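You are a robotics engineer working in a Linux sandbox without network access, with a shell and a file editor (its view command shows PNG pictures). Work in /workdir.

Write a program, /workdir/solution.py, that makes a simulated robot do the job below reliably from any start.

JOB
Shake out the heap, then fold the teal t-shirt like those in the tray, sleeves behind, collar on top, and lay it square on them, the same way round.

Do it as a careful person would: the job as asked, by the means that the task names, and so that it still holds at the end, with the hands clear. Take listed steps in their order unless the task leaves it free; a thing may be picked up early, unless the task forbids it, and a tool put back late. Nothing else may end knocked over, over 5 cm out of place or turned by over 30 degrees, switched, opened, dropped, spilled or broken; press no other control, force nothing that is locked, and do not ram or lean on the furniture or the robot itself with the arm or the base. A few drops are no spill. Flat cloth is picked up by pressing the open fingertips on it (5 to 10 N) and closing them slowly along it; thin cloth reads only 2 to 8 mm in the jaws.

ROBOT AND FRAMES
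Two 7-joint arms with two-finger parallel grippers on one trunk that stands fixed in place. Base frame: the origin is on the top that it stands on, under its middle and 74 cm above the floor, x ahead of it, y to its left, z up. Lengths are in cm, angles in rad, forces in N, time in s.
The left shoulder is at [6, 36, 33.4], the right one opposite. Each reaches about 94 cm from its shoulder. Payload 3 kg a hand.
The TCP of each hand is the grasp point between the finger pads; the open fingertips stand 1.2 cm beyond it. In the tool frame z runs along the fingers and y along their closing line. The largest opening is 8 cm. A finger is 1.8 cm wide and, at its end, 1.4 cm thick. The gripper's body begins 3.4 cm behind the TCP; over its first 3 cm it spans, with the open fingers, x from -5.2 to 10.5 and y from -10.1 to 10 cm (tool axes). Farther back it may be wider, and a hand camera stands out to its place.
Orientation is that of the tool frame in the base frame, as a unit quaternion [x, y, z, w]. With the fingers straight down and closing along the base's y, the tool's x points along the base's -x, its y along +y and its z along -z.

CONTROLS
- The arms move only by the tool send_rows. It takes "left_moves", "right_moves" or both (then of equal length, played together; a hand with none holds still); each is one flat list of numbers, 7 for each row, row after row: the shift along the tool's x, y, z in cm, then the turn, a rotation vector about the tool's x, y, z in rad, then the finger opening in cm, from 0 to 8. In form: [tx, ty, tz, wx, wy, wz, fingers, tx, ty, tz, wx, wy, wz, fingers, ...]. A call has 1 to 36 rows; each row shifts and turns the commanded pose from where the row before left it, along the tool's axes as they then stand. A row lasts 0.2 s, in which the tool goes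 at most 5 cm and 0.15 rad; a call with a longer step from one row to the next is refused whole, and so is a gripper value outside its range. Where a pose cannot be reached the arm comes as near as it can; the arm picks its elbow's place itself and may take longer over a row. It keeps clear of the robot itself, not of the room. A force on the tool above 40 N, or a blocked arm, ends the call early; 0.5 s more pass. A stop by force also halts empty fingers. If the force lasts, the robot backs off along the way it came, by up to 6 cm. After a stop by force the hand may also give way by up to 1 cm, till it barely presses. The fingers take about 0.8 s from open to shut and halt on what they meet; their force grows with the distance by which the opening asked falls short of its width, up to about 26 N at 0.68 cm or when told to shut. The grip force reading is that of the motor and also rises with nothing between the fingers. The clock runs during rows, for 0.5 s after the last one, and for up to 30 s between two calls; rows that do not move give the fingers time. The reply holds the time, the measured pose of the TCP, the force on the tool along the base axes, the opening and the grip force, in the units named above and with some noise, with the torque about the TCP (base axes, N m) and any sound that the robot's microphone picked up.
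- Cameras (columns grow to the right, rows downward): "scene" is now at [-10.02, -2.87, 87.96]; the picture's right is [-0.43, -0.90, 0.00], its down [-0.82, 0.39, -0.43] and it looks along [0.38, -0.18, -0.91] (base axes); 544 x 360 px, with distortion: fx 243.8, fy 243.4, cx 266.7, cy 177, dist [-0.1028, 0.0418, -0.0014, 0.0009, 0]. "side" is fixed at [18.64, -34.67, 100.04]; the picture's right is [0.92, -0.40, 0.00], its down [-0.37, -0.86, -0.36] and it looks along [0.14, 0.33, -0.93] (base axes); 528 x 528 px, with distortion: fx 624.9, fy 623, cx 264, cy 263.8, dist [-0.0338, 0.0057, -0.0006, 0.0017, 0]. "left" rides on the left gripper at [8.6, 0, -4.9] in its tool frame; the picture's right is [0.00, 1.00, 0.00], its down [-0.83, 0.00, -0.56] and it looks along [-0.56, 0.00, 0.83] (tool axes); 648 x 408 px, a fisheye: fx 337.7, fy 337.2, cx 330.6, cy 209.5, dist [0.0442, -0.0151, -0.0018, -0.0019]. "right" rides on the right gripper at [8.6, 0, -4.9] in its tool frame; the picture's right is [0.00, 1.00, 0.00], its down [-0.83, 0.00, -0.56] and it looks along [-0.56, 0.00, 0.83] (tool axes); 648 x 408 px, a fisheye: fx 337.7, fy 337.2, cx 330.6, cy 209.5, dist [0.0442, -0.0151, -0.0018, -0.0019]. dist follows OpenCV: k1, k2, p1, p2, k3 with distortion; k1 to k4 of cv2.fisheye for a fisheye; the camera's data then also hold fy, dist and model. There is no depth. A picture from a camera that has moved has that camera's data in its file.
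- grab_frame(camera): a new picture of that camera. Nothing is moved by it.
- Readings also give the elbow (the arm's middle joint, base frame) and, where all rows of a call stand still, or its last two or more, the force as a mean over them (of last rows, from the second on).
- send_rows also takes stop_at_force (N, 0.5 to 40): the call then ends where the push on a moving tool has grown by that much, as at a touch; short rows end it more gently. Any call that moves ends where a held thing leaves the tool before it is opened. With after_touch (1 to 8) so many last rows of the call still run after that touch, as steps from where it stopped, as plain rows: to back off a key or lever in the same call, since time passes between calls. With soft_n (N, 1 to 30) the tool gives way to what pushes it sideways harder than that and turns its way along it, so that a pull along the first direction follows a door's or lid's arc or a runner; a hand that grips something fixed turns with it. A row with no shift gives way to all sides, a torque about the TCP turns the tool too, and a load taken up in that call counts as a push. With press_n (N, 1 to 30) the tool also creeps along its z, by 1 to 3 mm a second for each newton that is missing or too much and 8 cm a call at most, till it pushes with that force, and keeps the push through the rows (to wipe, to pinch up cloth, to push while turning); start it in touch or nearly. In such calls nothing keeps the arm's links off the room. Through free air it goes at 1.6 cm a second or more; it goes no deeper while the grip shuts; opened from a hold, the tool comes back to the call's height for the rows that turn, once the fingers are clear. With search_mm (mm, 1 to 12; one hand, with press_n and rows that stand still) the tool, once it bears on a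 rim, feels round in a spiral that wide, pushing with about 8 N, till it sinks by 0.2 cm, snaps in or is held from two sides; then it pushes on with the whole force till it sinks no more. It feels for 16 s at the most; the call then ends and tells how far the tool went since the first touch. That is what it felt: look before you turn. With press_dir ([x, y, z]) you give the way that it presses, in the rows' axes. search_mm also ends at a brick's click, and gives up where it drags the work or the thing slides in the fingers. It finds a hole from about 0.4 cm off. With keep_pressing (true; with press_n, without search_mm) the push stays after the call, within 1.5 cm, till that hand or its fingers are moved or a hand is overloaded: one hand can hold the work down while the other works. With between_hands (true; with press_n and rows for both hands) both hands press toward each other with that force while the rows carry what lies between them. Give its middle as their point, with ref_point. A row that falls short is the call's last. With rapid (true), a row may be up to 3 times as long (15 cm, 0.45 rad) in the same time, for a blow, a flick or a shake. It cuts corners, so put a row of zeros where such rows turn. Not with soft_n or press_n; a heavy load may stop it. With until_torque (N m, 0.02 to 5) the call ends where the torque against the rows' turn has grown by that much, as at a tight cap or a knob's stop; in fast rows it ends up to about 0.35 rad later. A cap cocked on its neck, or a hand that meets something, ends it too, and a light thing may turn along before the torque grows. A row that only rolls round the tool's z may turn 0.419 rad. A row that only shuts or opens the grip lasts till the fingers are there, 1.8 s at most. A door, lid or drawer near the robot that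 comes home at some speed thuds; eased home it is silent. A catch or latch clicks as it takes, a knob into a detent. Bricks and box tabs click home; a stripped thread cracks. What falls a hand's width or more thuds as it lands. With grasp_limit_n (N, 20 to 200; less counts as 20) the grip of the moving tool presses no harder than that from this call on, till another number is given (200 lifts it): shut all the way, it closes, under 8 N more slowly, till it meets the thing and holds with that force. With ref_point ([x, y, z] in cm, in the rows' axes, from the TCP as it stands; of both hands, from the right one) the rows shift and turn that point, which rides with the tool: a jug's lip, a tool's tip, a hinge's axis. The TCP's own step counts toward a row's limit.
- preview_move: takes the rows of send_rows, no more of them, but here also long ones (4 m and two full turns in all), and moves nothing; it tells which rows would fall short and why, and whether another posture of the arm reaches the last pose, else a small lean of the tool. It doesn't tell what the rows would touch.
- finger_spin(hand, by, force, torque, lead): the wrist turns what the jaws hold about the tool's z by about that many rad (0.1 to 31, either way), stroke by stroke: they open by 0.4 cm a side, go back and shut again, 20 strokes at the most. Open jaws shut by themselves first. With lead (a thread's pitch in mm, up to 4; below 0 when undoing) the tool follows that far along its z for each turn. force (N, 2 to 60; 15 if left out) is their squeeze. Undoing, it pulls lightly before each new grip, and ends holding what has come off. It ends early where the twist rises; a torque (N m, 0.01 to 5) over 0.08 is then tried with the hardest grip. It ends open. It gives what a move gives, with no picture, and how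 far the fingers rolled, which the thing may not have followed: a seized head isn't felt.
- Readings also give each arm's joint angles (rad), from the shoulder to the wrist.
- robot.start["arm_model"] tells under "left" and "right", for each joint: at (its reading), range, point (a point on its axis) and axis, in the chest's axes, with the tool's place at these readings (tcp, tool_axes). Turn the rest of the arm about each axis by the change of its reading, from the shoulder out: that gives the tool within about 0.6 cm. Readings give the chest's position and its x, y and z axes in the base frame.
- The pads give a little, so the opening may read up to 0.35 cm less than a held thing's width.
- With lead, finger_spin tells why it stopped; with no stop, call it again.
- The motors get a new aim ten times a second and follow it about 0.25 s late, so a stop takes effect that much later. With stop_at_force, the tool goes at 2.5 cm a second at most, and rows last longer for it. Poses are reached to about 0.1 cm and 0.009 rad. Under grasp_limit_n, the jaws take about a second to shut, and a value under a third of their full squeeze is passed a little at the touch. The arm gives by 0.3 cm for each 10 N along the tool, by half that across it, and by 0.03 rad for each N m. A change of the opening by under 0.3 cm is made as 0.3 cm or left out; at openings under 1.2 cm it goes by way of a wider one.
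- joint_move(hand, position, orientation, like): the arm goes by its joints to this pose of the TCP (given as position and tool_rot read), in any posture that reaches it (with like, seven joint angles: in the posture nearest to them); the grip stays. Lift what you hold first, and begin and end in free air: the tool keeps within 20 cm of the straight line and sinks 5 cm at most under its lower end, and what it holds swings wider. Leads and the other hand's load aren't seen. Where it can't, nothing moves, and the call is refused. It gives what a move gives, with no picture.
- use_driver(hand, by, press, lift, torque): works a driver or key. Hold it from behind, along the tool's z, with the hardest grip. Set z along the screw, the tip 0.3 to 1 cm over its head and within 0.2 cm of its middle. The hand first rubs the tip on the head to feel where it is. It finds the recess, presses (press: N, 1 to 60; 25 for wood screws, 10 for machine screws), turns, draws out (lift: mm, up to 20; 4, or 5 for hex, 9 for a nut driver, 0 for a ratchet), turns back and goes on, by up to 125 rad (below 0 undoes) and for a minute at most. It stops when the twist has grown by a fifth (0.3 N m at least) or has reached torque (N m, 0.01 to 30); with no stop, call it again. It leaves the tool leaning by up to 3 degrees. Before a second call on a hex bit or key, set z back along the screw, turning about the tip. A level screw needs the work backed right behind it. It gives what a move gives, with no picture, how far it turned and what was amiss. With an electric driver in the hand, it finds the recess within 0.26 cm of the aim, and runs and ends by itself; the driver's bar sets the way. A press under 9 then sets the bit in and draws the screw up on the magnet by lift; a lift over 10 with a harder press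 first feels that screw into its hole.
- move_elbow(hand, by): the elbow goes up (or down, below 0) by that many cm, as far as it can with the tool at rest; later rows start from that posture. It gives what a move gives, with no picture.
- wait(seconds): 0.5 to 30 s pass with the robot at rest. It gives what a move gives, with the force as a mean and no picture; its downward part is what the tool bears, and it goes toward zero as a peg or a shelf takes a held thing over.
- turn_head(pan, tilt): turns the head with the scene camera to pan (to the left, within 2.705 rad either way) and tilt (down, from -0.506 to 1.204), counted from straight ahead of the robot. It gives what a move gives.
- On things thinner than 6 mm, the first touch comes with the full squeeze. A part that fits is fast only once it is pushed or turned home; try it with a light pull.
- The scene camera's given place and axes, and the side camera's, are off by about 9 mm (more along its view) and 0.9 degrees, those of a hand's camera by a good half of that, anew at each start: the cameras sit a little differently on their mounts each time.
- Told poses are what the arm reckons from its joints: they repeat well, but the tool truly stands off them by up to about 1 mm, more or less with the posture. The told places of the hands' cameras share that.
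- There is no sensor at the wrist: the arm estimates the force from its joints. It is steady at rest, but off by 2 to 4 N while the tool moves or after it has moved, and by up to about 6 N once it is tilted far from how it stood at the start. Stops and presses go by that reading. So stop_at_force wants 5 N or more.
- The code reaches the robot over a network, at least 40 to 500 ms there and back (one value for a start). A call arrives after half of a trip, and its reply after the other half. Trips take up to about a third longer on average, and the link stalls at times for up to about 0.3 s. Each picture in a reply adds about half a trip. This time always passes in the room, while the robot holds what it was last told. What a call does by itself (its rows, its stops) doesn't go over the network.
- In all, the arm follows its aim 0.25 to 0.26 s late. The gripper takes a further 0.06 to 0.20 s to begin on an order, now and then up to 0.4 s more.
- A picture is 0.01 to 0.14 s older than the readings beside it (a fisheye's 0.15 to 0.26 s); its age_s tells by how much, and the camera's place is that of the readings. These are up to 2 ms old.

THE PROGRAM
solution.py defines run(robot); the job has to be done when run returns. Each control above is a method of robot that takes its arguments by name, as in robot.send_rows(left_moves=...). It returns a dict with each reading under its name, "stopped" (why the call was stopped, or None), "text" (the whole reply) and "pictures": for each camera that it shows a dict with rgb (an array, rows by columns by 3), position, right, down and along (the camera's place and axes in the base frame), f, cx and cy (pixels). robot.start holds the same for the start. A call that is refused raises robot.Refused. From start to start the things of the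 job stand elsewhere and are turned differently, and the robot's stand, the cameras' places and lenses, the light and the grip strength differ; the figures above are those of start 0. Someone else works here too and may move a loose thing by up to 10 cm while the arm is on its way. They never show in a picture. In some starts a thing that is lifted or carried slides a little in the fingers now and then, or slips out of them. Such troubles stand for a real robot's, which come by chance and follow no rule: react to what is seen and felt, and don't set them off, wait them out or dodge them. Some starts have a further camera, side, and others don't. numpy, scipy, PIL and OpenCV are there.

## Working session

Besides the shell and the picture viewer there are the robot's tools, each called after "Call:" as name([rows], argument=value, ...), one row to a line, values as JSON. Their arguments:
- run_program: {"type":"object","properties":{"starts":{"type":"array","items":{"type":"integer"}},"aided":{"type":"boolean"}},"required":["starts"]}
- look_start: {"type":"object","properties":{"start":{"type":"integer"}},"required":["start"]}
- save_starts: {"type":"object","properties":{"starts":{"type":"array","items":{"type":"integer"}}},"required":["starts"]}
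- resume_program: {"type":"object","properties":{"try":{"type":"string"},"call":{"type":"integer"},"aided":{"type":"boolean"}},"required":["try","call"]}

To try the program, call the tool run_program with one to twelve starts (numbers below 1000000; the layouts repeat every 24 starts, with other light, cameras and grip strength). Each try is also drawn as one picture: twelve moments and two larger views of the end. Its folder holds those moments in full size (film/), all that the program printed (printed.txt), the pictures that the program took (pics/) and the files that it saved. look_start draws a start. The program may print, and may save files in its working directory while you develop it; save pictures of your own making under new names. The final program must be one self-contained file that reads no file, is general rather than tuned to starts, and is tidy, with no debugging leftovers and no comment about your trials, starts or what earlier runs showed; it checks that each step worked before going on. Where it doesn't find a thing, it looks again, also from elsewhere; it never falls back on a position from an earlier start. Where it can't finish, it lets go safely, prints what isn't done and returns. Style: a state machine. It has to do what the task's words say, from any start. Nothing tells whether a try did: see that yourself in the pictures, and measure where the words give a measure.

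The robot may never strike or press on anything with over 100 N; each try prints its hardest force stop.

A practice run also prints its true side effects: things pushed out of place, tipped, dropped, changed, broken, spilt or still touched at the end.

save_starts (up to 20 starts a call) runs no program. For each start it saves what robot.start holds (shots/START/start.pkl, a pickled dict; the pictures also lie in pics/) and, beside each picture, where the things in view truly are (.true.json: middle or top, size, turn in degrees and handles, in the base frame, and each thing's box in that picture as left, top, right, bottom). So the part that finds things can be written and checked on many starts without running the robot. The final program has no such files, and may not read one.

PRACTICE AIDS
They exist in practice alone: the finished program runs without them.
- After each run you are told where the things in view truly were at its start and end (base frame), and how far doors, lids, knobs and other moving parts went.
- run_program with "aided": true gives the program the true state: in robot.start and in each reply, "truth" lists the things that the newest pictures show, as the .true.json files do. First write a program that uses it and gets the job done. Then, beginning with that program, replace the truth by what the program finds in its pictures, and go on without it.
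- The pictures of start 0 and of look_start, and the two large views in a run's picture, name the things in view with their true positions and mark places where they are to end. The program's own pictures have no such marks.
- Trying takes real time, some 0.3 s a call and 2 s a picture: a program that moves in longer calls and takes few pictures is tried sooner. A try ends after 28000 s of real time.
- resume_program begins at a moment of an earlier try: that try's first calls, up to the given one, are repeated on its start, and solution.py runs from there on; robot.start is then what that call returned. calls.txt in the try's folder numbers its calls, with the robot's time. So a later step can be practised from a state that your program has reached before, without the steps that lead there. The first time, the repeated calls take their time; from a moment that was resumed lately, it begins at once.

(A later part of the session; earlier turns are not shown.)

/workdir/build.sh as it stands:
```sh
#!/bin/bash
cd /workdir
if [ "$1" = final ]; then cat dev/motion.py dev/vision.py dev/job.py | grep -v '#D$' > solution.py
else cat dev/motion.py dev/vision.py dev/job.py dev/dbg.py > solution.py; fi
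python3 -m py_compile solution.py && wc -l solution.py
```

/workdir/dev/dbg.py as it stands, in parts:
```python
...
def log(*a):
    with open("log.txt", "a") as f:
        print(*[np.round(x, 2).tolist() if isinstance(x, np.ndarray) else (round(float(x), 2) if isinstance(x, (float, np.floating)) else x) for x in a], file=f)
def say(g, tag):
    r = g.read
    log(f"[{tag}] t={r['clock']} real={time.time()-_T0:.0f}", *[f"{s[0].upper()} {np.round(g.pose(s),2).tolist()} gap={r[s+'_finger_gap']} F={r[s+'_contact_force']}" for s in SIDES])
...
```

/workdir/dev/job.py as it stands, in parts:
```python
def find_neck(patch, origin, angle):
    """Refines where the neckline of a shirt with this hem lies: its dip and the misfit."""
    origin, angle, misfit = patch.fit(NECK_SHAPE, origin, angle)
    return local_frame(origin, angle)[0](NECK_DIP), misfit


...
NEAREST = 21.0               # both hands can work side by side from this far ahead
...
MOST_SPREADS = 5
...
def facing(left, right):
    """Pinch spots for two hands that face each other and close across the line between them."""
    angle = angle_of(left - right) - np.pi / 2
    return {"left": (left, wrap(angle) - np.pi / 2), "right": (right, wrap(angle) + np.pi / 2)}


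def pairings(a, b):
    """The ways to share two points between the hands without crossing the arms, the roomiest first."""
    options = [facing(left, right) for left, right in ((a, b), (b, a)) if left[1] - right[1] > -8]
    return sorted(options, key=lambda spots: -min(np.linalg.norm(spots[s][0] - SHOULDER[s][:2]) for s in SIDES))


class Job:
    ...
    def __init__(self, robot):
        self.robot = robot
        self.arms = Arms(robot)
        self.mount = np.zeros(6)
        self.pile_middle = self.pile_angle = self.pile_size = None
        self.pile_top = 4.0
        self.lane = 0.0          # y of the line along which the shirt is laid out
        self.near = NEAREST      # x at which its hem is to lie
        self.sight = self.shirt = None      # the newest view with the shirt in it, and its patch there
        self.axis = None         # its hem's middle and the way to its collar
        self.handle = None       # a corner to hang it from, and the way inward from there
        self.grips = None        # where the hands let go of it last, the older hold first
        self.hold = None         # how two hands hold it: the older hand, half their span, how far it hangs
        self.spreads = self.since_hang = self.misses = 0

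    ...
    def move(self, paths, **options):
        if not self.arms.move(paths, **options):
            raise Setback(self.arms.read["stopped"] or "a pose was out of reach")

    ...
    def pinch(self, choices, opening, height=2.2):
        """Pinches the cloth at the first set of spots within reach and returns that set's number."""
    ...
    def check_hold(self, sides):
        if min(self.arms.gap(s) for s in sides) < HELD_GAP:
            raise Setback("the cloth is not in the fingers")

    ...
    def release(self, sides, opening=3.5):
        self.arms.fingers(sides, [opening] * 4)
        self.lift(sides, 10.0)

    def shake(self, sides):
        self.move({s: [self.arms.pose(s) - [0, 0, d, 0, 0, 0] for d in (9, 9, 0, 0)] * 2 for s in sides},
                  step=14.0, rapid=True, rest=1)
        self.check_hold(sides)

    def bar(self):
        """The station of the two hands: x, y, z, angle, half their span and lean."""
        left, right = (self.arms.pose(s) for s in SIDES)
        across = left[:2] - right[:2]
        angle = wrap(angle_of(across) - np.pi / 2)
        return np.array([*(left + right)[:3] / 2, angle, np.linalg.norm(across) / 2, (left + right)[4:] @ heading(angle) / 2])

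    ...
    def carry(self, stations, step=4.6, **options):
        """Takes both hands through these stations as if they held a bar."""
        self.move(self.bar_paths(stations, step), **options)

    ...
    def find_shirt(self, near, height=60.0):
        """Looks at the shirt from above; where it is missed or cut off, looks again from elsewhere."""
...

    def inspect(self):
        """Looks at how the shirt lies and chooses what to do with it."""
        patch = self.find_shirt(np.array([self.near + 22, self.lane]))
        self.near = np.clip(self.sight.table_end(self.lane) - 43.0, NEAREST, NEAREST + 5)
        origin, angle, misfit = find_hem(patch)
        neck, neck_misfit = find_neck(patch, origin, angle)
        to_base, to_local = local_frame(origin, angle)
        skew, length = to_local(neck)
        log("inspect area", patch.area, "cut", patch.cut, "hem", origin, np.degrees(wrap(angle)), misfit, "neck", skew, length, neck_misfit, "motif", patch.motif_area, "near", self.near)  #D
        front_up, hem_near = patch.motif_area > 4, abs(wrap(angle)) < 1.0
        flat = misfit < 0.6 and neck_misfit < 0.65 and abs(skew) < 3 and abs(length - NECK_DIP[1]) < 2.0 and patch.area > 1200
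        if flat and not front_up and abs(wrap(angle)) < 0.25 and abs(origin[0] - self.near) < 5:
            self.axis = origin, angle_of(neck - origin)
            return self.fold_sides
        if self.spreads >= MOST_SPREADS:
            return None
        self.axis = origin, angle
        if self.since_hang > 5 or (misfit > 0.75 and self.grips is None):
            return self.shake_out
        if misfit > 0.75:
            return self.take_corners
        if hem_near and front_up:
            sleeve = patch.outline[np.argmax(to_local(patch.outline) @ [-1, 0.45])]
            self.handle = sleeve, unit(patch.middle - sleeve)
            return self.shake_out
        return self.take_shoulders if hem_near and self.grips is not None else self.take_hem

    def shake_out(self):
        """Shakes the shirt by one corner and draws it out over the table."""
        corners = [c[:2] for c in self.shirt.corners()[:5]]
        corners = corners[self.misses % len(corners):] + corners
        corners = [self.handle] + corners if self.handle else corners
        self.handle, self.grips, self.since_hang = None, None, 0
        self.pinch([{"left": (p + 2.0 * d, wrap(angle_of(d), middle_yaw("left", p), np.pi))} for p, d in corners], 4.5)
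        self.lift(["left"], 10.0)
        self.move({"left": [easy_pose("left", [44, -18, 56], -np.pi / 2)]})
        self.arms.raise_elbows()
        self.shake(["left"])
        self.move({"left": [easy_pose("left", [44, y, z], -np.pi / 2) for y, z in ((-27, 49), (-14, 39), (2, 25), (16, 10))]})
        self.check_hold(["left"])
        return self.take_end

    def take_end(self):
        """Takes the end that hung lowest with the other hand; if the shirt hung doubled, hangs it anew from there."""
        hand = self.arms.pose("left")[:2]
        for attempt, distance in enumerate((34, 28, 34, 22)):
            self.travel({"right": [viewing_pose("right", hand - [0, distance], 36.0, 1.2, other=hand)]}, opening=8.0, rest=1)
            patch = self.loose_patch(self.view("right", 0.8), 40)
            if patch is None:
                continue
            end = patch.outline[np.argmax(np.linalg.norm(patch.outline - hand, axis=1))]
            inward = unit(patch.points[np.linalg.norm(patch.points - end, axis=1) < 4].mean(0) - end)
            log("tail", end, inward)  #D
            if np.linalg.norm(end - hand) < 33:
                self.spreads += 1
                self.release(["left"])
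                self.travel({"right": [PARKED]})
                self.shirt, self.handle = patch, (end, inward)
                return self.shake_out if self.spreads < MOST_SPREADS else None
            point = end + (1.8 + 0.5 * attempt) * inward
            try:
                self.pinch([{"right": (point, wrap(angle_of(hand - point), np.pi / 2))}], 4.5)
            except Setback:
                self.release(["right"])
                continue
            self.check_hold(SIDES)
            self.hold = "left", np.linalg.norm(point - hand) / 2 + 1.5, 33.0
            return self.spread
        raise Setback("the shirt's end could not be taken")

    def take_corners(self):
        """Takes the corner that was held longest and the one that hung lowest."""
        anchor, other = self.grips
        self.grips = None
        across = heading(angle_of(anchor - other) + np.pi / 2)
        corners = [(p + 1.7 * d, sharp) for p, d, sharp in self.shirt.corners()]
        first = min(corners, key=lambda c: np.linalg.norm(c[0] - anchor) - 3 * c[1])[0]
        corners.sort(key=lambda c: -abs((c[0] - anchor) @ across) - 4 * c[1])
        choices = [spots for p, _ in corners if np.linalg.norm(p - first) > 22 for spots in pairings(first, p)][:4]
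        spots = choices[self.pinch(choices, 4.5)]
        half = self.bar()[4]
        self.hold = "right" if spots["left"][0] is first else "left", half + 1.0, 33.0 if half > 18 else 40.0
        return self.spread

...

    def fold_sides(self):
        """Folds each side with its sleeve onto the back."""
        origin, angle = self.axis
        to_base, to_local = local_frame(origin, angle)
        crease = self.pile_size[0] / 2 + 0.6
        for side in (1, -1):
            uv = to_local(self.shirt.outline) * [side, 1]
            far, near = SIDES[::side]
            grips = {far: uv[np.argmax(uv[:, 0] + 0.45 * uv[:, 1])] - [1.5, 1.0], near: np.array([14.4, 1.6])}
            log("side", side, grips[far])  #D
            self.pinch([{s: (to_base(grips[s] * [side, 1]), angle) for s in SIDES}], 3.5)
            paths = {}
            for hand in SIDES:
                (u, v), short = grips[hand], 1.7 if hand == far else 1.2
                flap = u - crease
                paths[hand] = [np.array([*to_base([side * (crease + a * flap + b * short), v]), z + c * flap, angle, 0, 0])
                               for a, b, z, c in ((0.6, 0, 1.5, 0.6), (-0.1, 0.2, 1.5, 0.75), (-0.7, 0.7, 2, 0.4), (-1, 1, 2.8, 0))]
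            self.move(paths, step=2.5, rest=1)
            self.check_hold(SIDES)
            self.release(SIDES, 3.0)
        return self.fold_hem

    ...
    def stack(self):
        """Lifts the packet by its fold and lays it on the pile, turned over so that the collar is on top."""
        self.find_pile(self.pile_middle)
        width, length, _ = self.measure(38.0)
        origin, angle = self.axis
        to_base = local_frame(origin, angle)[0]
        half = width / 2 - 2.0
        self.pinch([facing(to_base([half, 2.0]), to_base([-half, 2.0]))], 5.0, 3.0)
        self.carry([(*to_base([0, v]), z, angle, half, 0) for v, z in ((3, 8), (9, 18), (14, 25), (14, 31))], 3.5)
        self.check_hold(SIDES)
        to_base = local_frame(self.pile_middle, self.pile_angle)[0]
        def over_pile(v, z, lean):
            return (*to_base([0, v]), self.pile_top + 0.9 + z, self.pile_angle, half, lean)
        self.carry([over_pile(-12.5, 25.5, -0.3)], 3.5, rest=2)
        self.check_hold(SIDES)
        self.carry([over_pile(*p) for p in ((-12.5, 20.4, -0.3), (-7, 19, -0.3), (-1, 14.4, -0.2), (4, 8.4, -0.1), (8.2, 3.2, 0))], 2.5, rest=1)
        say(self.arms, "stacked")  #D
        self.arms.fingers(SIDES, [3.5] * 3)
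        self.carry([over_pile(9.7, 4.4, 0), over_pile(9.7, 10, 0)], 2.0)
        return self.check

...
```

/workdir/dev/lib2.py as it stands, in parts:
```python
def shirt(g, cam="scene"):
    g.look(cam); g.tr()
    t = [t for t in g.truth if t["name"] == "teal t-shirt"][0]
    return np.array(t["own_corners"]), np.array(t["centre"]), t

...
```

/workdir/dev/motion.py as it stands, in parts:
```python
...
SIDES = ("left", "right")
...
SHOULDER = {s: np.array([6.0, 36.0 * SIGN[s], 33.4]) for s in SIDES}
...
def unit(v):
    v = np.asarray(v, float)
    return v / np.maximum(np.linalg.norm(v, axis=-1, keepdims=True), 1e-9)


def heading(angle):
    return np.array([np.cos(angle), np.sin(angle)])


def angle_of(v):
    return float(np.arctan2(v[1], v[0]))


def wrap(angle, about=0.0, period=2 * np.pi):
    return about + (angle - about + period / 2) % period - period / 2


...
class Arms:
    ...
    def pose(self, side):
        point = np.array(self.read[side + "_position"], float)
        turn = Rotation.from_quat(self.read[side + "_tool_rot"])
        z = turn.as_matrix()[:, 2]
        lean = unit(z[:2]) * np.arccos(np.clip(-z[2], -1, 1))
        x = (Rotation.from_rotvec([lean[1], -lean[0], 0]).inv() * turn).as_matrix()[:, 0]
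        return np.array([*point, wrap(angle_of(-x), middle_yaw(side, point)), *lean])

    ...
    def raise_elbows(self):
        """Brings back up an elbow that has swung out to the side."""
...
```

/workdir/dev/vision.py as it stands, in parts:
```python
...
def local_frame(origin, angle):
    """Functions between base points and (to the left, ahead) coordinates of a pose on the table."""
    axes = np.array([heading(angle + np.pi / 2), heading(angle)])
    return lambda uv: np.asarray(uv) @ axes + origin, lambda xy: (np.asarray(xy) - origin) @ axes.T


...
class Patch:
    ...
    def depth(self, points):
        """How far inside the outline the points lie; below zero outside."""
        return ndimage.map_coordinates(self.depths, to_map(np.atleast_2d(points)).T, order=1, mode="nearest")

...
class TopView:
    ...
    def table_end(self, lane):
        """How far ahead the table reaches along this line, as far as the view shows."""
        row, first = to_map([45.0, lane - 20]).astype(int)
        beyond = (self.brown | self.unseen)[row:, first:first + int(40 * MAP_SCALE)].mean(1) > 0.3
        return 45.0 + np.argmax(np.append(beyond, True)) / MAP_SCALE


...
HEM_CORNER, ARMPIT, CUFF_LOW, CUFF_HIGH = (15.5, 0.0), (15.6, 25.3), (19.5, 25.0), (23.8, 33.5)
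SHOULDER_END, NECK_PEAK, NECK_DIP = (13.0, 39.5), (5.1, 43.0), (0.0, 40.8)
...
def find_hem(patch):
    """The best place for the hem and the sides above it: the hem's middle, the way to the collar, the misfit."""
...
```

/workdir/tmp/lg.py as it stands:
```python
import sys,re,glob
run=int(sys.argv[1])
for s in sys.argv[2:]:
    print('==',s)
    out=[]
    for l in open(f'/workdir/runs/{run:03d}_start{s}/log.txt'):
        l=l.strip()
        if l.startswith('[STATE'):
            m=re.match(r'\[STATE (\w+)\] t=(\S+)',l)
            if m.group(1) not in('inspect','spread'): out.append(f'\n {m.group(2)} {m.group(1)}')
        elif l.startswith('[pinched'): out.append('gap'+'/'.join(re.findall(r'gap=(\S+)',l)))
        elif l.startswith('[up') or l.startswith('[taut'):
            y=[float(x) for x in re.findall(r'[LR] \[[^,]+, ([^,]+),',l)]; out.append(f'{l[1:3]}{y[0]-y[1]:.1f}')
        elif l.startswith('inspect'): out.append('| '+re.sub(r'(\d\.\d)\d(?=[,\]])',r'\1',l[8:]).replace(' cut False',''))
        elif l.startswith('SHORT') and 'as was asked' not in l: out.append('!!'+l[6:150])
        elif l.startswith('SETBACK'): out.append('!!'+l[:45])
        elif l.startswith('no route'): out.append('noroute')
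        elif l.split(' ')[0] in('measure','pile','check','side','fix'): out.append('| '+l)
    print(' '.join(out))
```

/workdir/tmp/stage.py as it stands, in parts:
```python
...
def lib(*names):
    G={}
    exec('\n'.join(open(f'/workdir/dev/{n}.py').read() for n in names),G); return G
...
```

```bash
cd /workdir && cp dev/job.py old/job_v2.py && python3 - <<'E'
s=open('dev/job.py').read()
a=s.index('    def inspect(self):'); b=s.index('    def shake_out(self):')
s=s[:a]+'''    def inspect(self):
        """Looks at how the shirt lies and chooses what to do with it."""
        patch = self.find_shirt(np.array([self.near + 22, self.lane]))
        self.near = np.clip(self.sight.table_end(self.lane) - 43.0, NEAREST, NEAREST + 5)
        origin, angle, misfit = find_hem(patch)
        neck, neck_misfit = find_neck(patch, origin, angle)
        skew, length = local_frame(origin, angle)[1](neck)
        log("inspect area", patch.area, "cut", patch.cut, "hem", origin, np.degrees(wrap(angle)), misfit, "neck", skew, length, neck_misfit, "motif", patch.motif_area, "near", self.near)  #D
        angle = wrap(angle)
        self.axis = origin, angle
        self.front_up = patch.motif_area > 4
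        shoulders = local_frame(origin, angle_of(neck - origin))[0]([(10, 38.5), (-10, 38.5)])
        whole = neck_misfit < 1.0 and abs(skew) < 3 and -0.6 < length - NECK_DIP[1] < 2.2
        flat = misfit < 0.6 and whole and patch.depth(shoulders).min() > 0
        if flat and not self.front_up and abs(angle) < 0.25 and abs(origin[0] - self.near) < 5:
            self.axis = origin, angle_of(neck - origin)
            return self.pull_sleeves if self.pulls < 1 and any(map(self.is_tucked, (1, -1))) else self.fold_sides
        if self.spreads >= MOST_SPREADS:
            return None
        if self.since_hang > 5 or (misfit > 0.75 and self.grips is None):
            return self.shake_out
        if misfit > 0.75:
            return self.take_corners
        if abs(angle) > 2.0 and length < 35:
            self.front_up = not self.front_up
        hem_failed = self.grips is not None and self.held_hem
        return self.take_side if self.front_up or abs(angle) > 2.0 or hem_failed else self.take_hem

'''+s[b:]
a=s.index('    def take_corners(self):'); b=s.index('    def fold_sides(self):')
s=s[:a]+'''    def hem_corner(self, side):
        """Where to pinch a corner of the hem: side 1 is to the left of the way to the collar, -1 to the right."""
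        to_base = local_frame(*self.axis)[0]
        inward = unit(to_base([-side, 1]) - to_base([0, 0]))
        outside = to_base([side * HEM_CORNER[0], 0]) - 2 * inward
        corner = self.shirt.outline[np.argmin(np.linalg.norm(self.shirt.outline - outside, axis=1))]
        return corner + (1.3 + 0.5 * min(self.misses, 2)) * inward

    def sleeve_tip(self, side):
        """The outermost point of a sleeve: how far it lies to its side and up from the hem."""
        uv = local_frame(*self.axis)[1](self.shirt.outline) * [side, 1]
        return uv[np.argmax(uv @ [1, 0.45])]

    def is_tucked(self, side):
        """Whether a sleeve has sagged into a pleat under its shoulder."""
        short = CUFF_HIGH - self.sleeve_tip(side)
        log("sleeve", side, short)  #D
        return short @ unit([0.55, 1]) > 1.5 and np.linalg.norm(short) > 2.0

    def take_pair(self, choices):
        """Pinches two points that span a side of the shirt, and plans the lay that brings its back up."""
        def toward(spots):
            left, right = spots["left"][0], spots["right"][0]
            ahead = (self.shirt.middle - left) @ heading(angle_of(left - right) - np.pi / 2) > 0
            return ahead != self.front_up
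        self.grips, self.held_hem = None, False
        spots = choices[self.pinch(choices, 4.5)]
        self.hold = self.bar()[4] + 0.8, 44.0, toward(spots)
        return self.spread

    def take_corners(self):
        """Takes the corner that hung lowest and the held one that is a side's length from it."""
        across = heading(angle_of(self.grips[0] - self.grips[1]) + np.pi / 2)
        corners = [(p + 1.7 * d, sharp) for p, d, sharp in self.shirt.corners()]
        held = [min(corners, key=lambda c: np.linalg.norm(c[0] - grip) - 3 * c[1])[0] for grip in self.grips]
        corners.sort(key=lambda c: -abs((c[0] - held[0]) @ across) - 4 * c[1])
        pairs = [(min(held, key=lambda h: abs(np.linalg.norm(h - p) - 31)), p) for p, _ in corners]
        return self.take_pair([spots for a, b in pairs if np.linalg.norm(a - b) > 22 for spots in pairings(a, b)][:4])

    def take_side(self):
        """Takes a corner of the hem and the sleeve above it."""
        to_base = local_frame(*self.axis)[0]
        choices = [spots for side in (1, -1)
                   for spots in pairings(self.hem_corner(side), to_base((self.sleeve_tip(side) - [1.7, 0.7]) * [side, 1]))]
        return self.take_pair(sorted(choices, key=cramped))

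    def take_hem(self):
        """Takes the two corners of the hem."""
        self.grips, self.held_hem = None, True
        self.pinch(pairings(self.hem_corner(1), self.hem_corner(-1)), 4.0)
        self.hold = min(HEM_CORNER[0] - 1.2, self.bar()[4] + 1.5), 44.0, True
        return self.spread

    def spread(self):
        """Lifts the shirt by two corners, shakes it and lays it out, toward the robot or away from it."""
        self.spreads, self.since_hang = self.spreads + 1, self.since_hang + 1
        half, drop, toward = self.hold
        x, y, z, angle, now, _ = self.bar()
        lane = self.lane - max(half - 19, 0)
        self.carry([(np.clip(x, 32, 52), y, z + 9, angle, now, 0), (52, lane, drop + 10, 0, half, 0)], rest=1)
        self.check_hold(SIDES)
        self.arms.raise_elbows()
        self.shake(SIDES)
        say(self.arms, "up")  #D
        heights = np.linspace(drop + 4, 3.0, 6)
        run = np.minimum(heights - 3.0, 45.0)
        track = self.near + 0.7 * (44 - drop) + run if toward else np.maximum(self.near + 38 - run, 24.0)
        stations = [(x, lane, z, 0, half, 0) for x, z in zip(track, heights)]
        self.carry(stations[:1], rest=1 if toward else 3)
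        self.carry(stations[1:], rest=1)
        say(self.arms, "laid")  #D
        self.grips = [self.arms.pose(s)[:2] for s in SIDES]
        self.release(SIDES)
        self.arms.raise_elbows()
        self.misses = self.pulls = 0
        return self.inspect

    def pull_sleeves(self):
        """Draws sleeves that lie in pleats out flat."""
        self.pulls += 1
        origin, angle = self.axis
        to_base = local_frame(origin, angle)[0]
        spots, paths = {}, {}
        for hand, side in zip(SIDES, (1, -1)):
            tip = self.sleeve_tip(side) - [1.2, 0.8]
            goal = np.subtract(CUFF_HIGH, [1.2, 0.8]) if self.is_tucked(side) else tip
            yaw = angle - side * np.pi / 2
            spots[hand] = to_base(tip * [side, 1]), yaw
            paths[hand] = [np.array([*to_base(uv * [side, 1]), z, yaw, *(-0.2 * heading(yaw))])
                           for uv, z in ((tip, 3.5), (goal, 3.5), (goal, 2.2))]
        self.pinch([spots], 3.0)
        self.move(paths, step=2.0, rest=1)
        self.release(SIDES, 3.0)
        return self.inspect

'''+s[b:]
s=s.replace('''    options = [facing(left, right) for left, right in ((a, b), (b, a)) if left[1] - right[1] > -8]
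    return sorted(options, key=lambda spots: -min(np.linalg.norm(spots[s][0] - SHOULDER[s][:2]) for s in SIDES))
''','''    return sorted((facing(left, right) for left, right in ((a, b), (b, a)) if left[1] - right[1] > -8), key=cramped)
''')
s=s.replace('''def pairings(a, b):''','''def cramped(spots):
    """Grows as a hand has to work nearer to its own shoulder."""
    return -min(np.linalg.norm(spots[s][0] - SHOULDER[s][:2]) for s in SIDES)


def pairings(a, b):''')
s=s.replace('''self.hold = "left", np.linalg.norm(point - hand) / 2 + 1.5, 33.0''','''self.hold, self.held_hem = (np.linalg.norm(point - hand) / 2 + 1.5, 33.0, True), False''')
s=s.replace('''        self.hold = None         # how two hands hold it: the older hand, half their span, how far it hangs
        self.spreads = self.since_hang = self.misses = 0''','''        self.hold = None         # half the hands' span, how far it hangs, whether to lay it toward the robot
        self.front_up = self.held_hem = False
        self.spreads = self.since_hang = self.misses = self.pulls = 0''')
s=s.replace('''        self.grips = None        # where the hands let go of it last, the older hold first''','''        self.grips = None        # where the hands let go of it last''')
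s=s.replace('''            uv = to_local(self.shirt.outline) * [side, 1]
            far, near = SIDES[::side]
            grips = {far: uv[np.argmax(uv[:, 0] + 0.45 * uv[:, 1])] - [1.5, 1.0], near''','''            far, near = SIDES[::side]
            grips = {far: self.sleeve_tip(side) - [1.5, 1.0], near''')
s=s.replace('''        self.carry([over_pile(-12.5, 25.5, -0.3)], 3.5, rest=2)
        self.check_hold(SIDES)
        self.carry([over_pile(*p) for p in ((-12.5, 20.4, -0.3), (-7, 19, -0.3), (-1, 14.4, -0.2), (4, 8.4, -0.1), (8.2, 3.2, 0))], 2.5, rest=1)
''','''        self.carry([over_pile(-14.5, 25.5, -0.3)], 3.5, rest=2)
        self.check_hold(SIDES)
        self.carry([over_pile(*p) for p in ((-14.5, 21.5, -0.3), (-10, 17.5, -0.3), (-3, 10.5, -0.2), (3, 5, -0.1), (8.4, 3.2, 0))], 2.5, rest=1)
''')
open('dev/job.py','w').write(s)
E
./build.sh && cat tmp/mock.py | head -80 && python3 tmp/mock.py | tail -3
```

```text
872 solution.py
import sys,os,inspect,pickle,time
sys.path.insert(0,'/workdir/tmp')
from stage import *
from scipy.spatial.transform import Rotation as R
os.chdir('/tmp'); 
if os.path.exists('log.txt'): os.remove('log.txt')
G={}; exec(open('/workdir/solution.py').read(),G)
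G['CLEAR_ROWS']=0.76
def P(run,n): return load(glob.glob(f'/workdir/runs/{run:03d}_start3/pics/{n:03d}_*.png')[0])
class Robot:
    class Refused(Exception): pass
    def __init__(s):
        s.start=pickle.load(open('/workdir/shots/3/start.pkl','rb')); s.r=dict(s.start); s.r['stopped']=None; s.r['text']=''; s.n=0
    def send_rows(s,**k):
        for side in ('left','right'):
            if side+'_moves' in k:
                rows=np.reshape(k[side+'_moves'],(-1,7)); assert len(rows)<=36
                p=np.array(s.r[side+'_position']); q=R.from_quat(s.r[side+'_tool_rot']); f=3 if k.get('rapid') else 1
                if k.get('stop_at_force'): rows=rows[:5]
                for r in rows:
                    assert np.linalg.norm(r[:3])<=5*f and np.linalg.norm(r[3:6])<=.15*f and 0<=r[6]<=8,r
                    p=p+q.apply(r[:3]); q=q*R.from_rotvec(r[3:6])
                s.r[side+'_position']=p.tolist(); s.r[side+'_tool_rot']=q.as_quat().tolist(); s.r[side+'_finger_gap']=max(r[6],.4); n=len(rows)
        s.r['clock']=round(s.r['clock']+.2*n+.7,1)
        return dict(s.r)
    def preview_move(s,**k):
        assert all(len(v)<=36*7 for v in k.values())
        return {'text':'every row is in reach'}
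    def move_elbow(s,**k): return dict(s.r)
    def wait(s,**k): return dict(s.r)
    def grab_frame(s,camera):
        st=[f.function for f in inspect.stack()]
        if 'find_pile' in st or 'check' in st or ('survey' in st and 'find_shirt' not in st): c=P(9,3)
        elif 'survey' in st: c=P(9,7)
        elif 'shake_out' in st: c=P(9,19)
        elif 'inspect' in st: s.n+=1; c=P(9,36) if s.n==1 else P(11,56)
        elif 'fold_hem' in st: c=P(14,80)
        elif 'stack' in st: c=P(14,95)
        else: c=P(9,52)
        return {**s.r,'pictures':{camera:c}}
t=time.time()
try: G['run'](Robot())
finally: print(open('log.txt').read()); print(time.time()-t)
elbow left -10.82 [19.23, 25.81, 61.51]

1.536301612854004
```

```bash
cd /workdir && python3 tmp/mock.py | grep -E "STATE|SETB|laid|sleeve" | cut -c1-170; cd tmp; python3 - <<'E'
from stage import *
G=lib('motion','vision','job')
for lane in(-4,-9):
  for x,z in((24,48),(24,39),(32,30),(41,21),(59,3)):
    p=G['bar_poses'](x,lane,z,0,16.5); print(lane,x,z,[(np.round(v[4:],2).tolist(),round(G['pose_strain'](s,v),1)) for s,v in p.items()])
E
sed -i "s/in('measure','pile','check','side','fix')/in('measure','check','side','fix')/" lg.py
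```

```text
[STATE survey] t=0.0 real=0 L [53.95, -3.55, 26.84, -0.0, 0.0, 0.0] gap=8.01 F=[0.0, 0.0, 0.0] R [41.12, -47.72, 35.71, 0.0, 0.0, 0.0] gap=8.01 F=[0.0, 0.0, 0.0]
[STATE shake_out] t=23.9 real=1 L [39.73, -14.27, 46.93, 0.0, -0.43, -0.0] gap=8.0 F=[0.0, 0.0, 0.0] R [44.0, -48.0, 28.0, 0.6, 0.0, 0.0] gap=8.0 F=[0.0, 0.0, 0.0]
[STATE take_end] t=42.1 real=1 L [44.0, 16.0, 10.0, -1.57, 0.0, -0.0] gap=0.4 F=[0.0, 0.0, 0.0] R [44.0, -48.0, 28.0, 0.6, 0.0, 0.0] gap=8.0 F=[0.0, 0.0, 0.0]
[STATE spread] t=49.6 real=1 L [44.0, 16.0, 10.0, -1.57, 0.0, -0.0] gap=0.4 F=[0.0, 0.0, 0.0] R [23.65, -19.31, 2.2, 1.05, -0.12, -0.22] gap=0.4 F=[0.0, 0.0, 0.0]
[laid] t=62.0 real=1 L [28.7, 14.73, 3.0, -1.57, 0.0, 0.0] gap=0.4 F=[0.0, 0.0, 0.0] R [28.7, -29.03, 3.0, 1.57, -0.25, -0.15] gap=0.4 F=[0.0, 0.0, 0.0]
[STATE inspect] t=64.8 real=1 L [29.43, 14.04, 13.0, -1.57, 0.0, 0.0] gap=3.5 F=[0.0, 0.0, 0.0] R [30.61, -28.44, 13.0, 1.57, -0.25, -0.15] gap=3.5 F=[0.0, 0.0, 0.0]
[STATE take_hem] t=68.7 real=1 L [46.65, -4.27, 52.17, -0.0, -0.39, 0.0] gap=8.0 F=[0.0, 0.0, 0.0] R [44.0, -48.0, 28.0, 0.6, -0.0, -0.0] gap=8.0 F=[0.0, 0.0, 0.0]
[STATE spread] t=75.7 real=1 L [27.68, 6.36, 2.2, -1.49, -0.0, -0.0] gap=0.4 F=[0.0, 0.0, 0.0] R [29.9, -21.64, 2.2, 1.65, 0.01, -0.1] gap=0.4 F=[0.0, 0.0, 0.0]
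[laid] t=87.5 real=1 L [21.0, 10.03, 3.0, -1.57, 0.0, 0.0] gap=0.4 F=[0.0, 0.0, 0.0] R [21.0, -18.57, 3.0, 1.57, -0.35, -0.1] gap=0.4 F=[0.0, 0.0, 0.0]
[STATE inspect] t=90.3 real=1 L [22.0, 8.29, 13.0, -1.57, 0.0, 0.0] gap=3.5 F=[0.0, 0.0, 0.0] R [22.3, -17.06, 13.0, 1.57, -0.35, -0.1] gap=3.5 F=[0.0, 0.0, 0.0]
sleeve 1 [0.15, -0.06]
sleeve -1 [5.51, -0.7]
[STATE pull_sleeves] t=94.2 real=1 L [46.65, -4.27, 52.17, 0.0, -0.39, -0.0] gap=8.0 F=[0.0, 0.0, 0.0] R [44.0, -48.0, 28.0, 0.6, 0.0, -0.0] gap=8.0 F=[0.0, 0.0, 0.0]
sleeve 1 [0.15, -0.06]
sleeve -1 [5.51, -0.7]
[STATE inspect] t=106.3 real=1 L [55.63, 16.09, 12.2, -1.6, 0.01, 0.2] gap=3.0 F=[0.0, 0.0, 0.0] R [54.31, -28.94, 12.2, 1.54, -0.01, -0.2] gap=3.0 F=[0.0, 0.0, 0.0]
[STATE fold_sides] t=110.2 real=1 L [46.65, -4.27, 52.17, -0.0, -0.39, 0.0] gap=8.0 F=[0.0, 0.0, 0.0] R [44.0, -48.0, 28.0, 0.6, -0.0, -0.0] gap=8.0 F=[0.0, 0.0, 0.0]
[STATE fold_hem] t=135.2 real=1 L [23.71, -10.68, 12.8, -0.03, 0.0, -0.0] gap=3.0 F=[0.0, 0.0, 0.0] R [55.35, -9.68, 12.8, -0.03, 0.0, -0.0] gap=3.0 F=[0.0, 0.0, 0.0]
[STATE stack] t=152.8 real=1 L [60.95, 1.66, 14.2, -1.57, -0.3, -0.2] gap=3.5 F=[0.0, 0.0, 0.0] R [61.0, -13.95, 14.2, 1.57, -0.3, 0.2] gap=3.5 F=[0.0, 0.0, 0.0]
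[STATE check] t=180.9 real=1 L [53.89, 44.06, 14.88, -1.79, -0.05, -0.2] gap=3.5 F=[0.0, 0.0, 0.0] R [50.48, 28.73, 14.88, 1.35, 0.05, 0.2] gap=3.5 F=[0.0, 0.0, 0.0]
-4 24 48 [([-0.1, 0.15], 0.0), ([-0.45, -0.1], 0.0)]
-4 24 39 [([-0.15, 0.15], 0.0), ([-0.45, -0.2], 0.0)]
-4 32 30 [([0.0, 0.0], 0.0), ([-0.1, -0.05], 0.0)]
-4 41 21 [([0.0, 0.0], 0.0), ([0.0, 0.0], 0.0)]
-4 59 3 [([0.0, 0.0], 0.0), ([0.0, 0.0], 0.0)]
-9 24 48 [([0.0, 0.0], 0.0), ([-0.55, -0.1], 0.0)]
-9 24 39 [([-0.05, 0.0], 0.0), ([-0.6, -0.1], 0.0)]
-9 32 30 [([0.0, 0.0], 0.0), ([-0.2, -0.1], 0.0)]
-9 41 21 [([0.0, 0.0], 0.0), ([0.0, 0.0], 0.0)]
-9 59 3 [([0.0, 0.0], 0.0), ([0.0, 0.0], 0.0)]
```

Call:
run_program(starts=[0,1,2,3,4,5,6,7,8,9,10,11], aided=true)

```text
start 0: the program ran to its end; ended at 256 s after 113 calls; force stops 0; side effects: none; picture: runs/024_start0/film.png
truly, at the start (base frame, cm): teal t-shirt middle [24.9, -18.8, 3.2], its own corners (two of the hem, then the upper outer ends) [[32.8, -19.4, 0.1], [25.5, -19.2, 0.1], [21.3, -8.3, 0.1], [29.2, -27.2, 0.1]], the middle of its top edge [16.9, -15.4, 0.5], 21% lying open
truly, at the end (base frame, cm): teal t-shirt middle [44.5, -0.2, 0.7], its own corners (two of the hem, then the upper outer ends) [[24.0, -15.8, 0.9], [24.9, 14.5, 0.2], [51.2, 17.9, 0.1], [48.8, -18.1, 0.1]], the middle of its top edge [60.4, -2.2, 0.2], 78% lying open

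start 1: the program ran to its end; ended at 321 s after 164 calls; force stops 0; side effects: none; picture: runs/024_start1/film.png
truly, at the start (base frame, cm): teal t-shirt middle [21.2, -19.4, 3.2], its own corners (two of the hem, then the upper outer ends) [[29.1, -18.9, 0.1], [21.9, -19.8, 0.1], [16.2, -9.6, 0.1], [26.8, -27.1, 0.1]], the middle of its top edge [12.8, -17.2, 0.5], 21% lying open
truly, at the end (base frame, cm): teal t-shirt middle [46.8, 39.9, 6.0], its own corners (two of the hem, then the upper outer ends) [[42.8, 30.6, 5.1], [39.6, 43.8, 6.2], [44.5, 46.0, 6.9], [42.1, 32.5, 5.8]], the middle of its top edge [34.2, 38.6, 4.7], 30% lying open; folded teal t-shirt middle [44.3, 39.1, 3.5], turned 104.0 degrees

start 2: the program ran to its end; ended at 210 s after 114 calls; force stops 1, the hardest at 40 N; side effects: none; picture: runs/024_start2/film.png
truly, at the start (base frame, cm): teal t-shirt middle [33.4, -32.6, 3.2], its own corners (two of the hem, then the upper outer ends) [[40.8, -35.4, 0.1], [33.8, -33.2, 0.1], [32.8, -21.6, 0.1], [35.3, -41.9, 0.1]], the middle of its top edge [26.6, -27.2, 0.5], 21% lying open
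truly, at the end (base frame, cm): teal t-shirt middle [39.5, -3.2, 0.6], its own corners (two of the hem, then the upper outer ends) [[49.7, -25.5, 0.2], [23.8, -21.2, 0.7], [23.0, 7.8, 1.2], [62.2, -0.4, 0.2]], the middle of its top edge [43.7, 14.9, 0.2], 85% lying open

start 3: the program ran to its end; ended at 301 s after 140 calls; force stops 0; side effects: none; picture: runs/024_start3/film.png
truly, at the start (base frame, cm): teal t-shirt middle [23.1, -18.0, 3.2], its own corners (two of the hem, then the upper outer ends) [[31.0, -18.6, 0.1], [23.7, -18.4, 0.1], [19.6, -7.5, 0.1], [27.4, -26.4, 0.1]], the middle of its top edge [15.1, -14.6, 0.5], 20% lying open
truly, at the end (base frame, cm): teal t-shirt middle [39.3, -2.6, 0.8], its own corners (two of the hem, then the upper outer ends) [[17.2, -8.1, 1.2], [19.7, 2.4, 1.6], [47.6, 2.6, 1.5], [48.2, -4.1, 2.5]], the middle of its top edge [59.2, -1.2, 0.2], 52% lying open

start 4: the program ran to its end; ended at 252 s after 122 calls; force stops 0; side effects: none; picture: runs/024_start4/film.png
truly, at the start (base frame, cm): teal t-shirt middle [35.5, -21.8, 3.2], its own corners (two of the hem, then the upper outer ends) [[43.4, -21.2, 0.1], [36.2, -22.2, 0.1], [30.3, -12.1, 0.1], [41.2, -29.4, 0.1]], the middle of its top edge [27.1, -19.8, 0.5], 20% lying open
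truly, at the end (base frame, cm): teal t-shirt middle [46.1, -7.2, 0.5], its own corners (two of the hem, then the upper outer ends) [[22.4, -21.1, 0.2], [26.3, 10.3, 1.3], [56.9, 9.6, 0.1], [50.3, -29.0, 0.1]], the middle of its top edge [64.3, -9.7, 0.2], 90% lying open

start 5: the program ran to its end; ended at 240 s after 110 calls; force stops 0; side effects: none; picture: runs/024_start5/film.png
truly, at the start (base frame, cm): teal t-shirt middle [27.4, -26.2, 3.2], its own corners (two of the hem, then the upper outer ends) [[35.3, -26.9, 0.1], [28.0, -26.6, 0.1], [23.9, -15.7, 0.1], [31.7, -34.6, 0.1]], the middle of its top edge [19.4, -22.7, 0.5], 20% lying open
truly, at the end (base frame, cm): teal t-shirt middle [34.7, -2.1, 0.7], its own corners (two of the hem, then the upper outer ends) [[20.3, -19.8, 0.2], [20.6, 5.9, 0.3], [43.9, 12.7, 0.1], [45.4, -22.0, 0.1]], the middle of its top edge [52.4, 0.2, 0.5], 78% lying open

start 6: the program ran to its end; ended at 248 s after 128 calls; force stops 0; side effects: none; picture: runs/024_start6/film.png
truly, at the start (base frame, cm): teal t-shirt middle [33.2, -32.2, 3.2], its own corners (two of the hem, then the upper outer ends) [[40.8, -29.9, 0.1], [34.0, -32.4, 0.1], [26.1, -23.8, 0.1], [40.4, -38.4, 0.1]], the middle of its top edge [24.5, -31.9, 0.5], 20% lying open
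truly, at the end (base frame, cm): teal t-shirt middle [40.3, -7.1, 0.6], its own corners (two of the hem, then the upper outer ends) [[56.5, 12.7, 1.9], [65.2, -14.6, 0.2], [43.1, -24.7, 1.9], [22.5, 10.3, 0.1]], the middle of its top edge [22.3, -16.0, 0.3], 87% lying open

start 7: the program ran to its end; ended at 232 s after 124 calls; force stops 1, the hardest at 40 N; side effects: none; picture: runs/024_start7/film.png
truly, at the start (base frame, cm): teal t-shirt middle [30.0, -22.2, 3.2], its own corners (two of the hem, then the upper outer ends) [[37.7, -24.0, 0.1], [30.5, -22.7, 0.1], [28.0, -11.4, 0.1], [33.1, -31.1, 0.1]], the middle of its top edge [22.5, -17.6, 0.5], 21% lying open
truly, at the end (base frame, cm): teal t-shirt middle [40.1, -13.2, 0.4], its own corners (two of the hem, then the upper outer ends) [[56.8, 8.6, 1.2], [66.5, -21.1, 0.5], [35.9, -26.9, 1.0], [22.6, 6.0, 0.8]], the middle of its top edge [22.2, -20.3, 0.2], 93% lying open

start 8: the program ran to its end; ended at 239 s after 101 calls; force stops 0; side effects: none; picture: runs/024_start8/film.png
truly, at the start (base frame, cm): teal t-shirt middle [26.6, -29.3, 3.2], its own corners (two of the hem, then the upper outer ends) [[34.5, -28.5, 0.1], [27.3, -29.7, 0.1], [21.2, -19.7, 0.1], [32.5, -36.8, 0.1]], the middle of its top edge [18.1, -27.5, 0.5], 20% lying open
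truly, at the end (base frame, cm): teal t-shirt middle [37.8, -0.5, 0.6], its own corners (two of the hem, then the upper outer ends) [[18.2, -18.6, 1.3], [17.7, 7.6, 0.2], [43.1, 14.6, 0.2], [49.9, -18.2, 0.5]], the middle of its top edge [57.2, 3.4, 0.2], 88% lying open

start 9: the program ran to its end; ended at 238 s after 125 calls; force stops 0; side effects: none; picture: runs/024_start9/film.png
truly, at the start (base frame, cm): teal t-shirt middle [29.6, -26.5, 3.2], its own corners (two of the hem, then the upper outer ends) [[37.4, -27.3, 0.1], [30.2, -26.9, 0.1], [26.3, -15.9, 0.1], [33.7, -35.0, 0.1]], the middle of its top edge [21.6, -22.8, 0.5], 20% lying open
truly, at the end (base frame, cm): teal t-shirt middle [42.6, 39.2, 6.1], its own corners (two of the hem, then the upper outer ends) [[38.5, 32.7, 4.7], [37.9, 42.1, 5.3], [37.0, 45.2, 5.3], [39.8, 32.7, 6.3]], the middle of its top edge [28.9, 37.4, 4.0], 30% lying open; folded teal t-shirt middle [41.3, 39.0, 3.5], turned 100.0 degrees

start 10: the program ran to its end; ended at 237 s after 123 calls; force stops 0; side effects: none; picture: runs/024_start10/film.png
truly, at the start (base frame, cm): teal t-shirt middle [29.0, -28.7, 3.2], its own corners (two of the hem, then the upper outer ends) [[36.7, -30.7, 0.1], [29.6, -29.2, 0.1], [27.3, -17.8, 0.1], [32.0, -37.7, 0.1]], the middle of its top edge [21.7, -24.0, 0.5], 20% lying open
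truly, at the end (base frame, cm): teal t-shirt middle [45.2, 40.5, 5.9], its own corners (two of the hem, then the upper outer ends) [[39.3, 32.2, 5.4], [38.8, 44.8, 5.3], [41.1, 50.3, 5.6], [41.2, 32.0, 6.8]], the middle of its top edge [32.8, 38.4, 4.7], 32% lying open

start 11: the program ran to its end; ended at 151 s after 138 calls; force stops 0; side effects: none; picture: runs/024_start11/film.png
truly, at the start (base frame, cm): teal t-shirt middle [28.3, -22.7, 3.2], its own corners (two of the hem, then the upper outer ends) [[36.0, -24.6, 0.1], [28.9, -23.2, 0.1], [26.5, -11.8, 0.1], [31.3, -31.7, 0.1]], the middle of its top edge [21.0, -18.0, 0.5], 21% lying open
truly, at the end (base frame, cm): teal t-shirt middle [44.6, -8.6, 0.4], its own corners (two of the hem, then the upper outer ends) [[65.1, -25.5, 0.7], [41.5, -29.3, 0.2], [19.8, -8.0, 0.8], [63.8, 8.9, 0.7]], the middle of its top edge [37.9, 9.7, 0.2], 96% lying open
```

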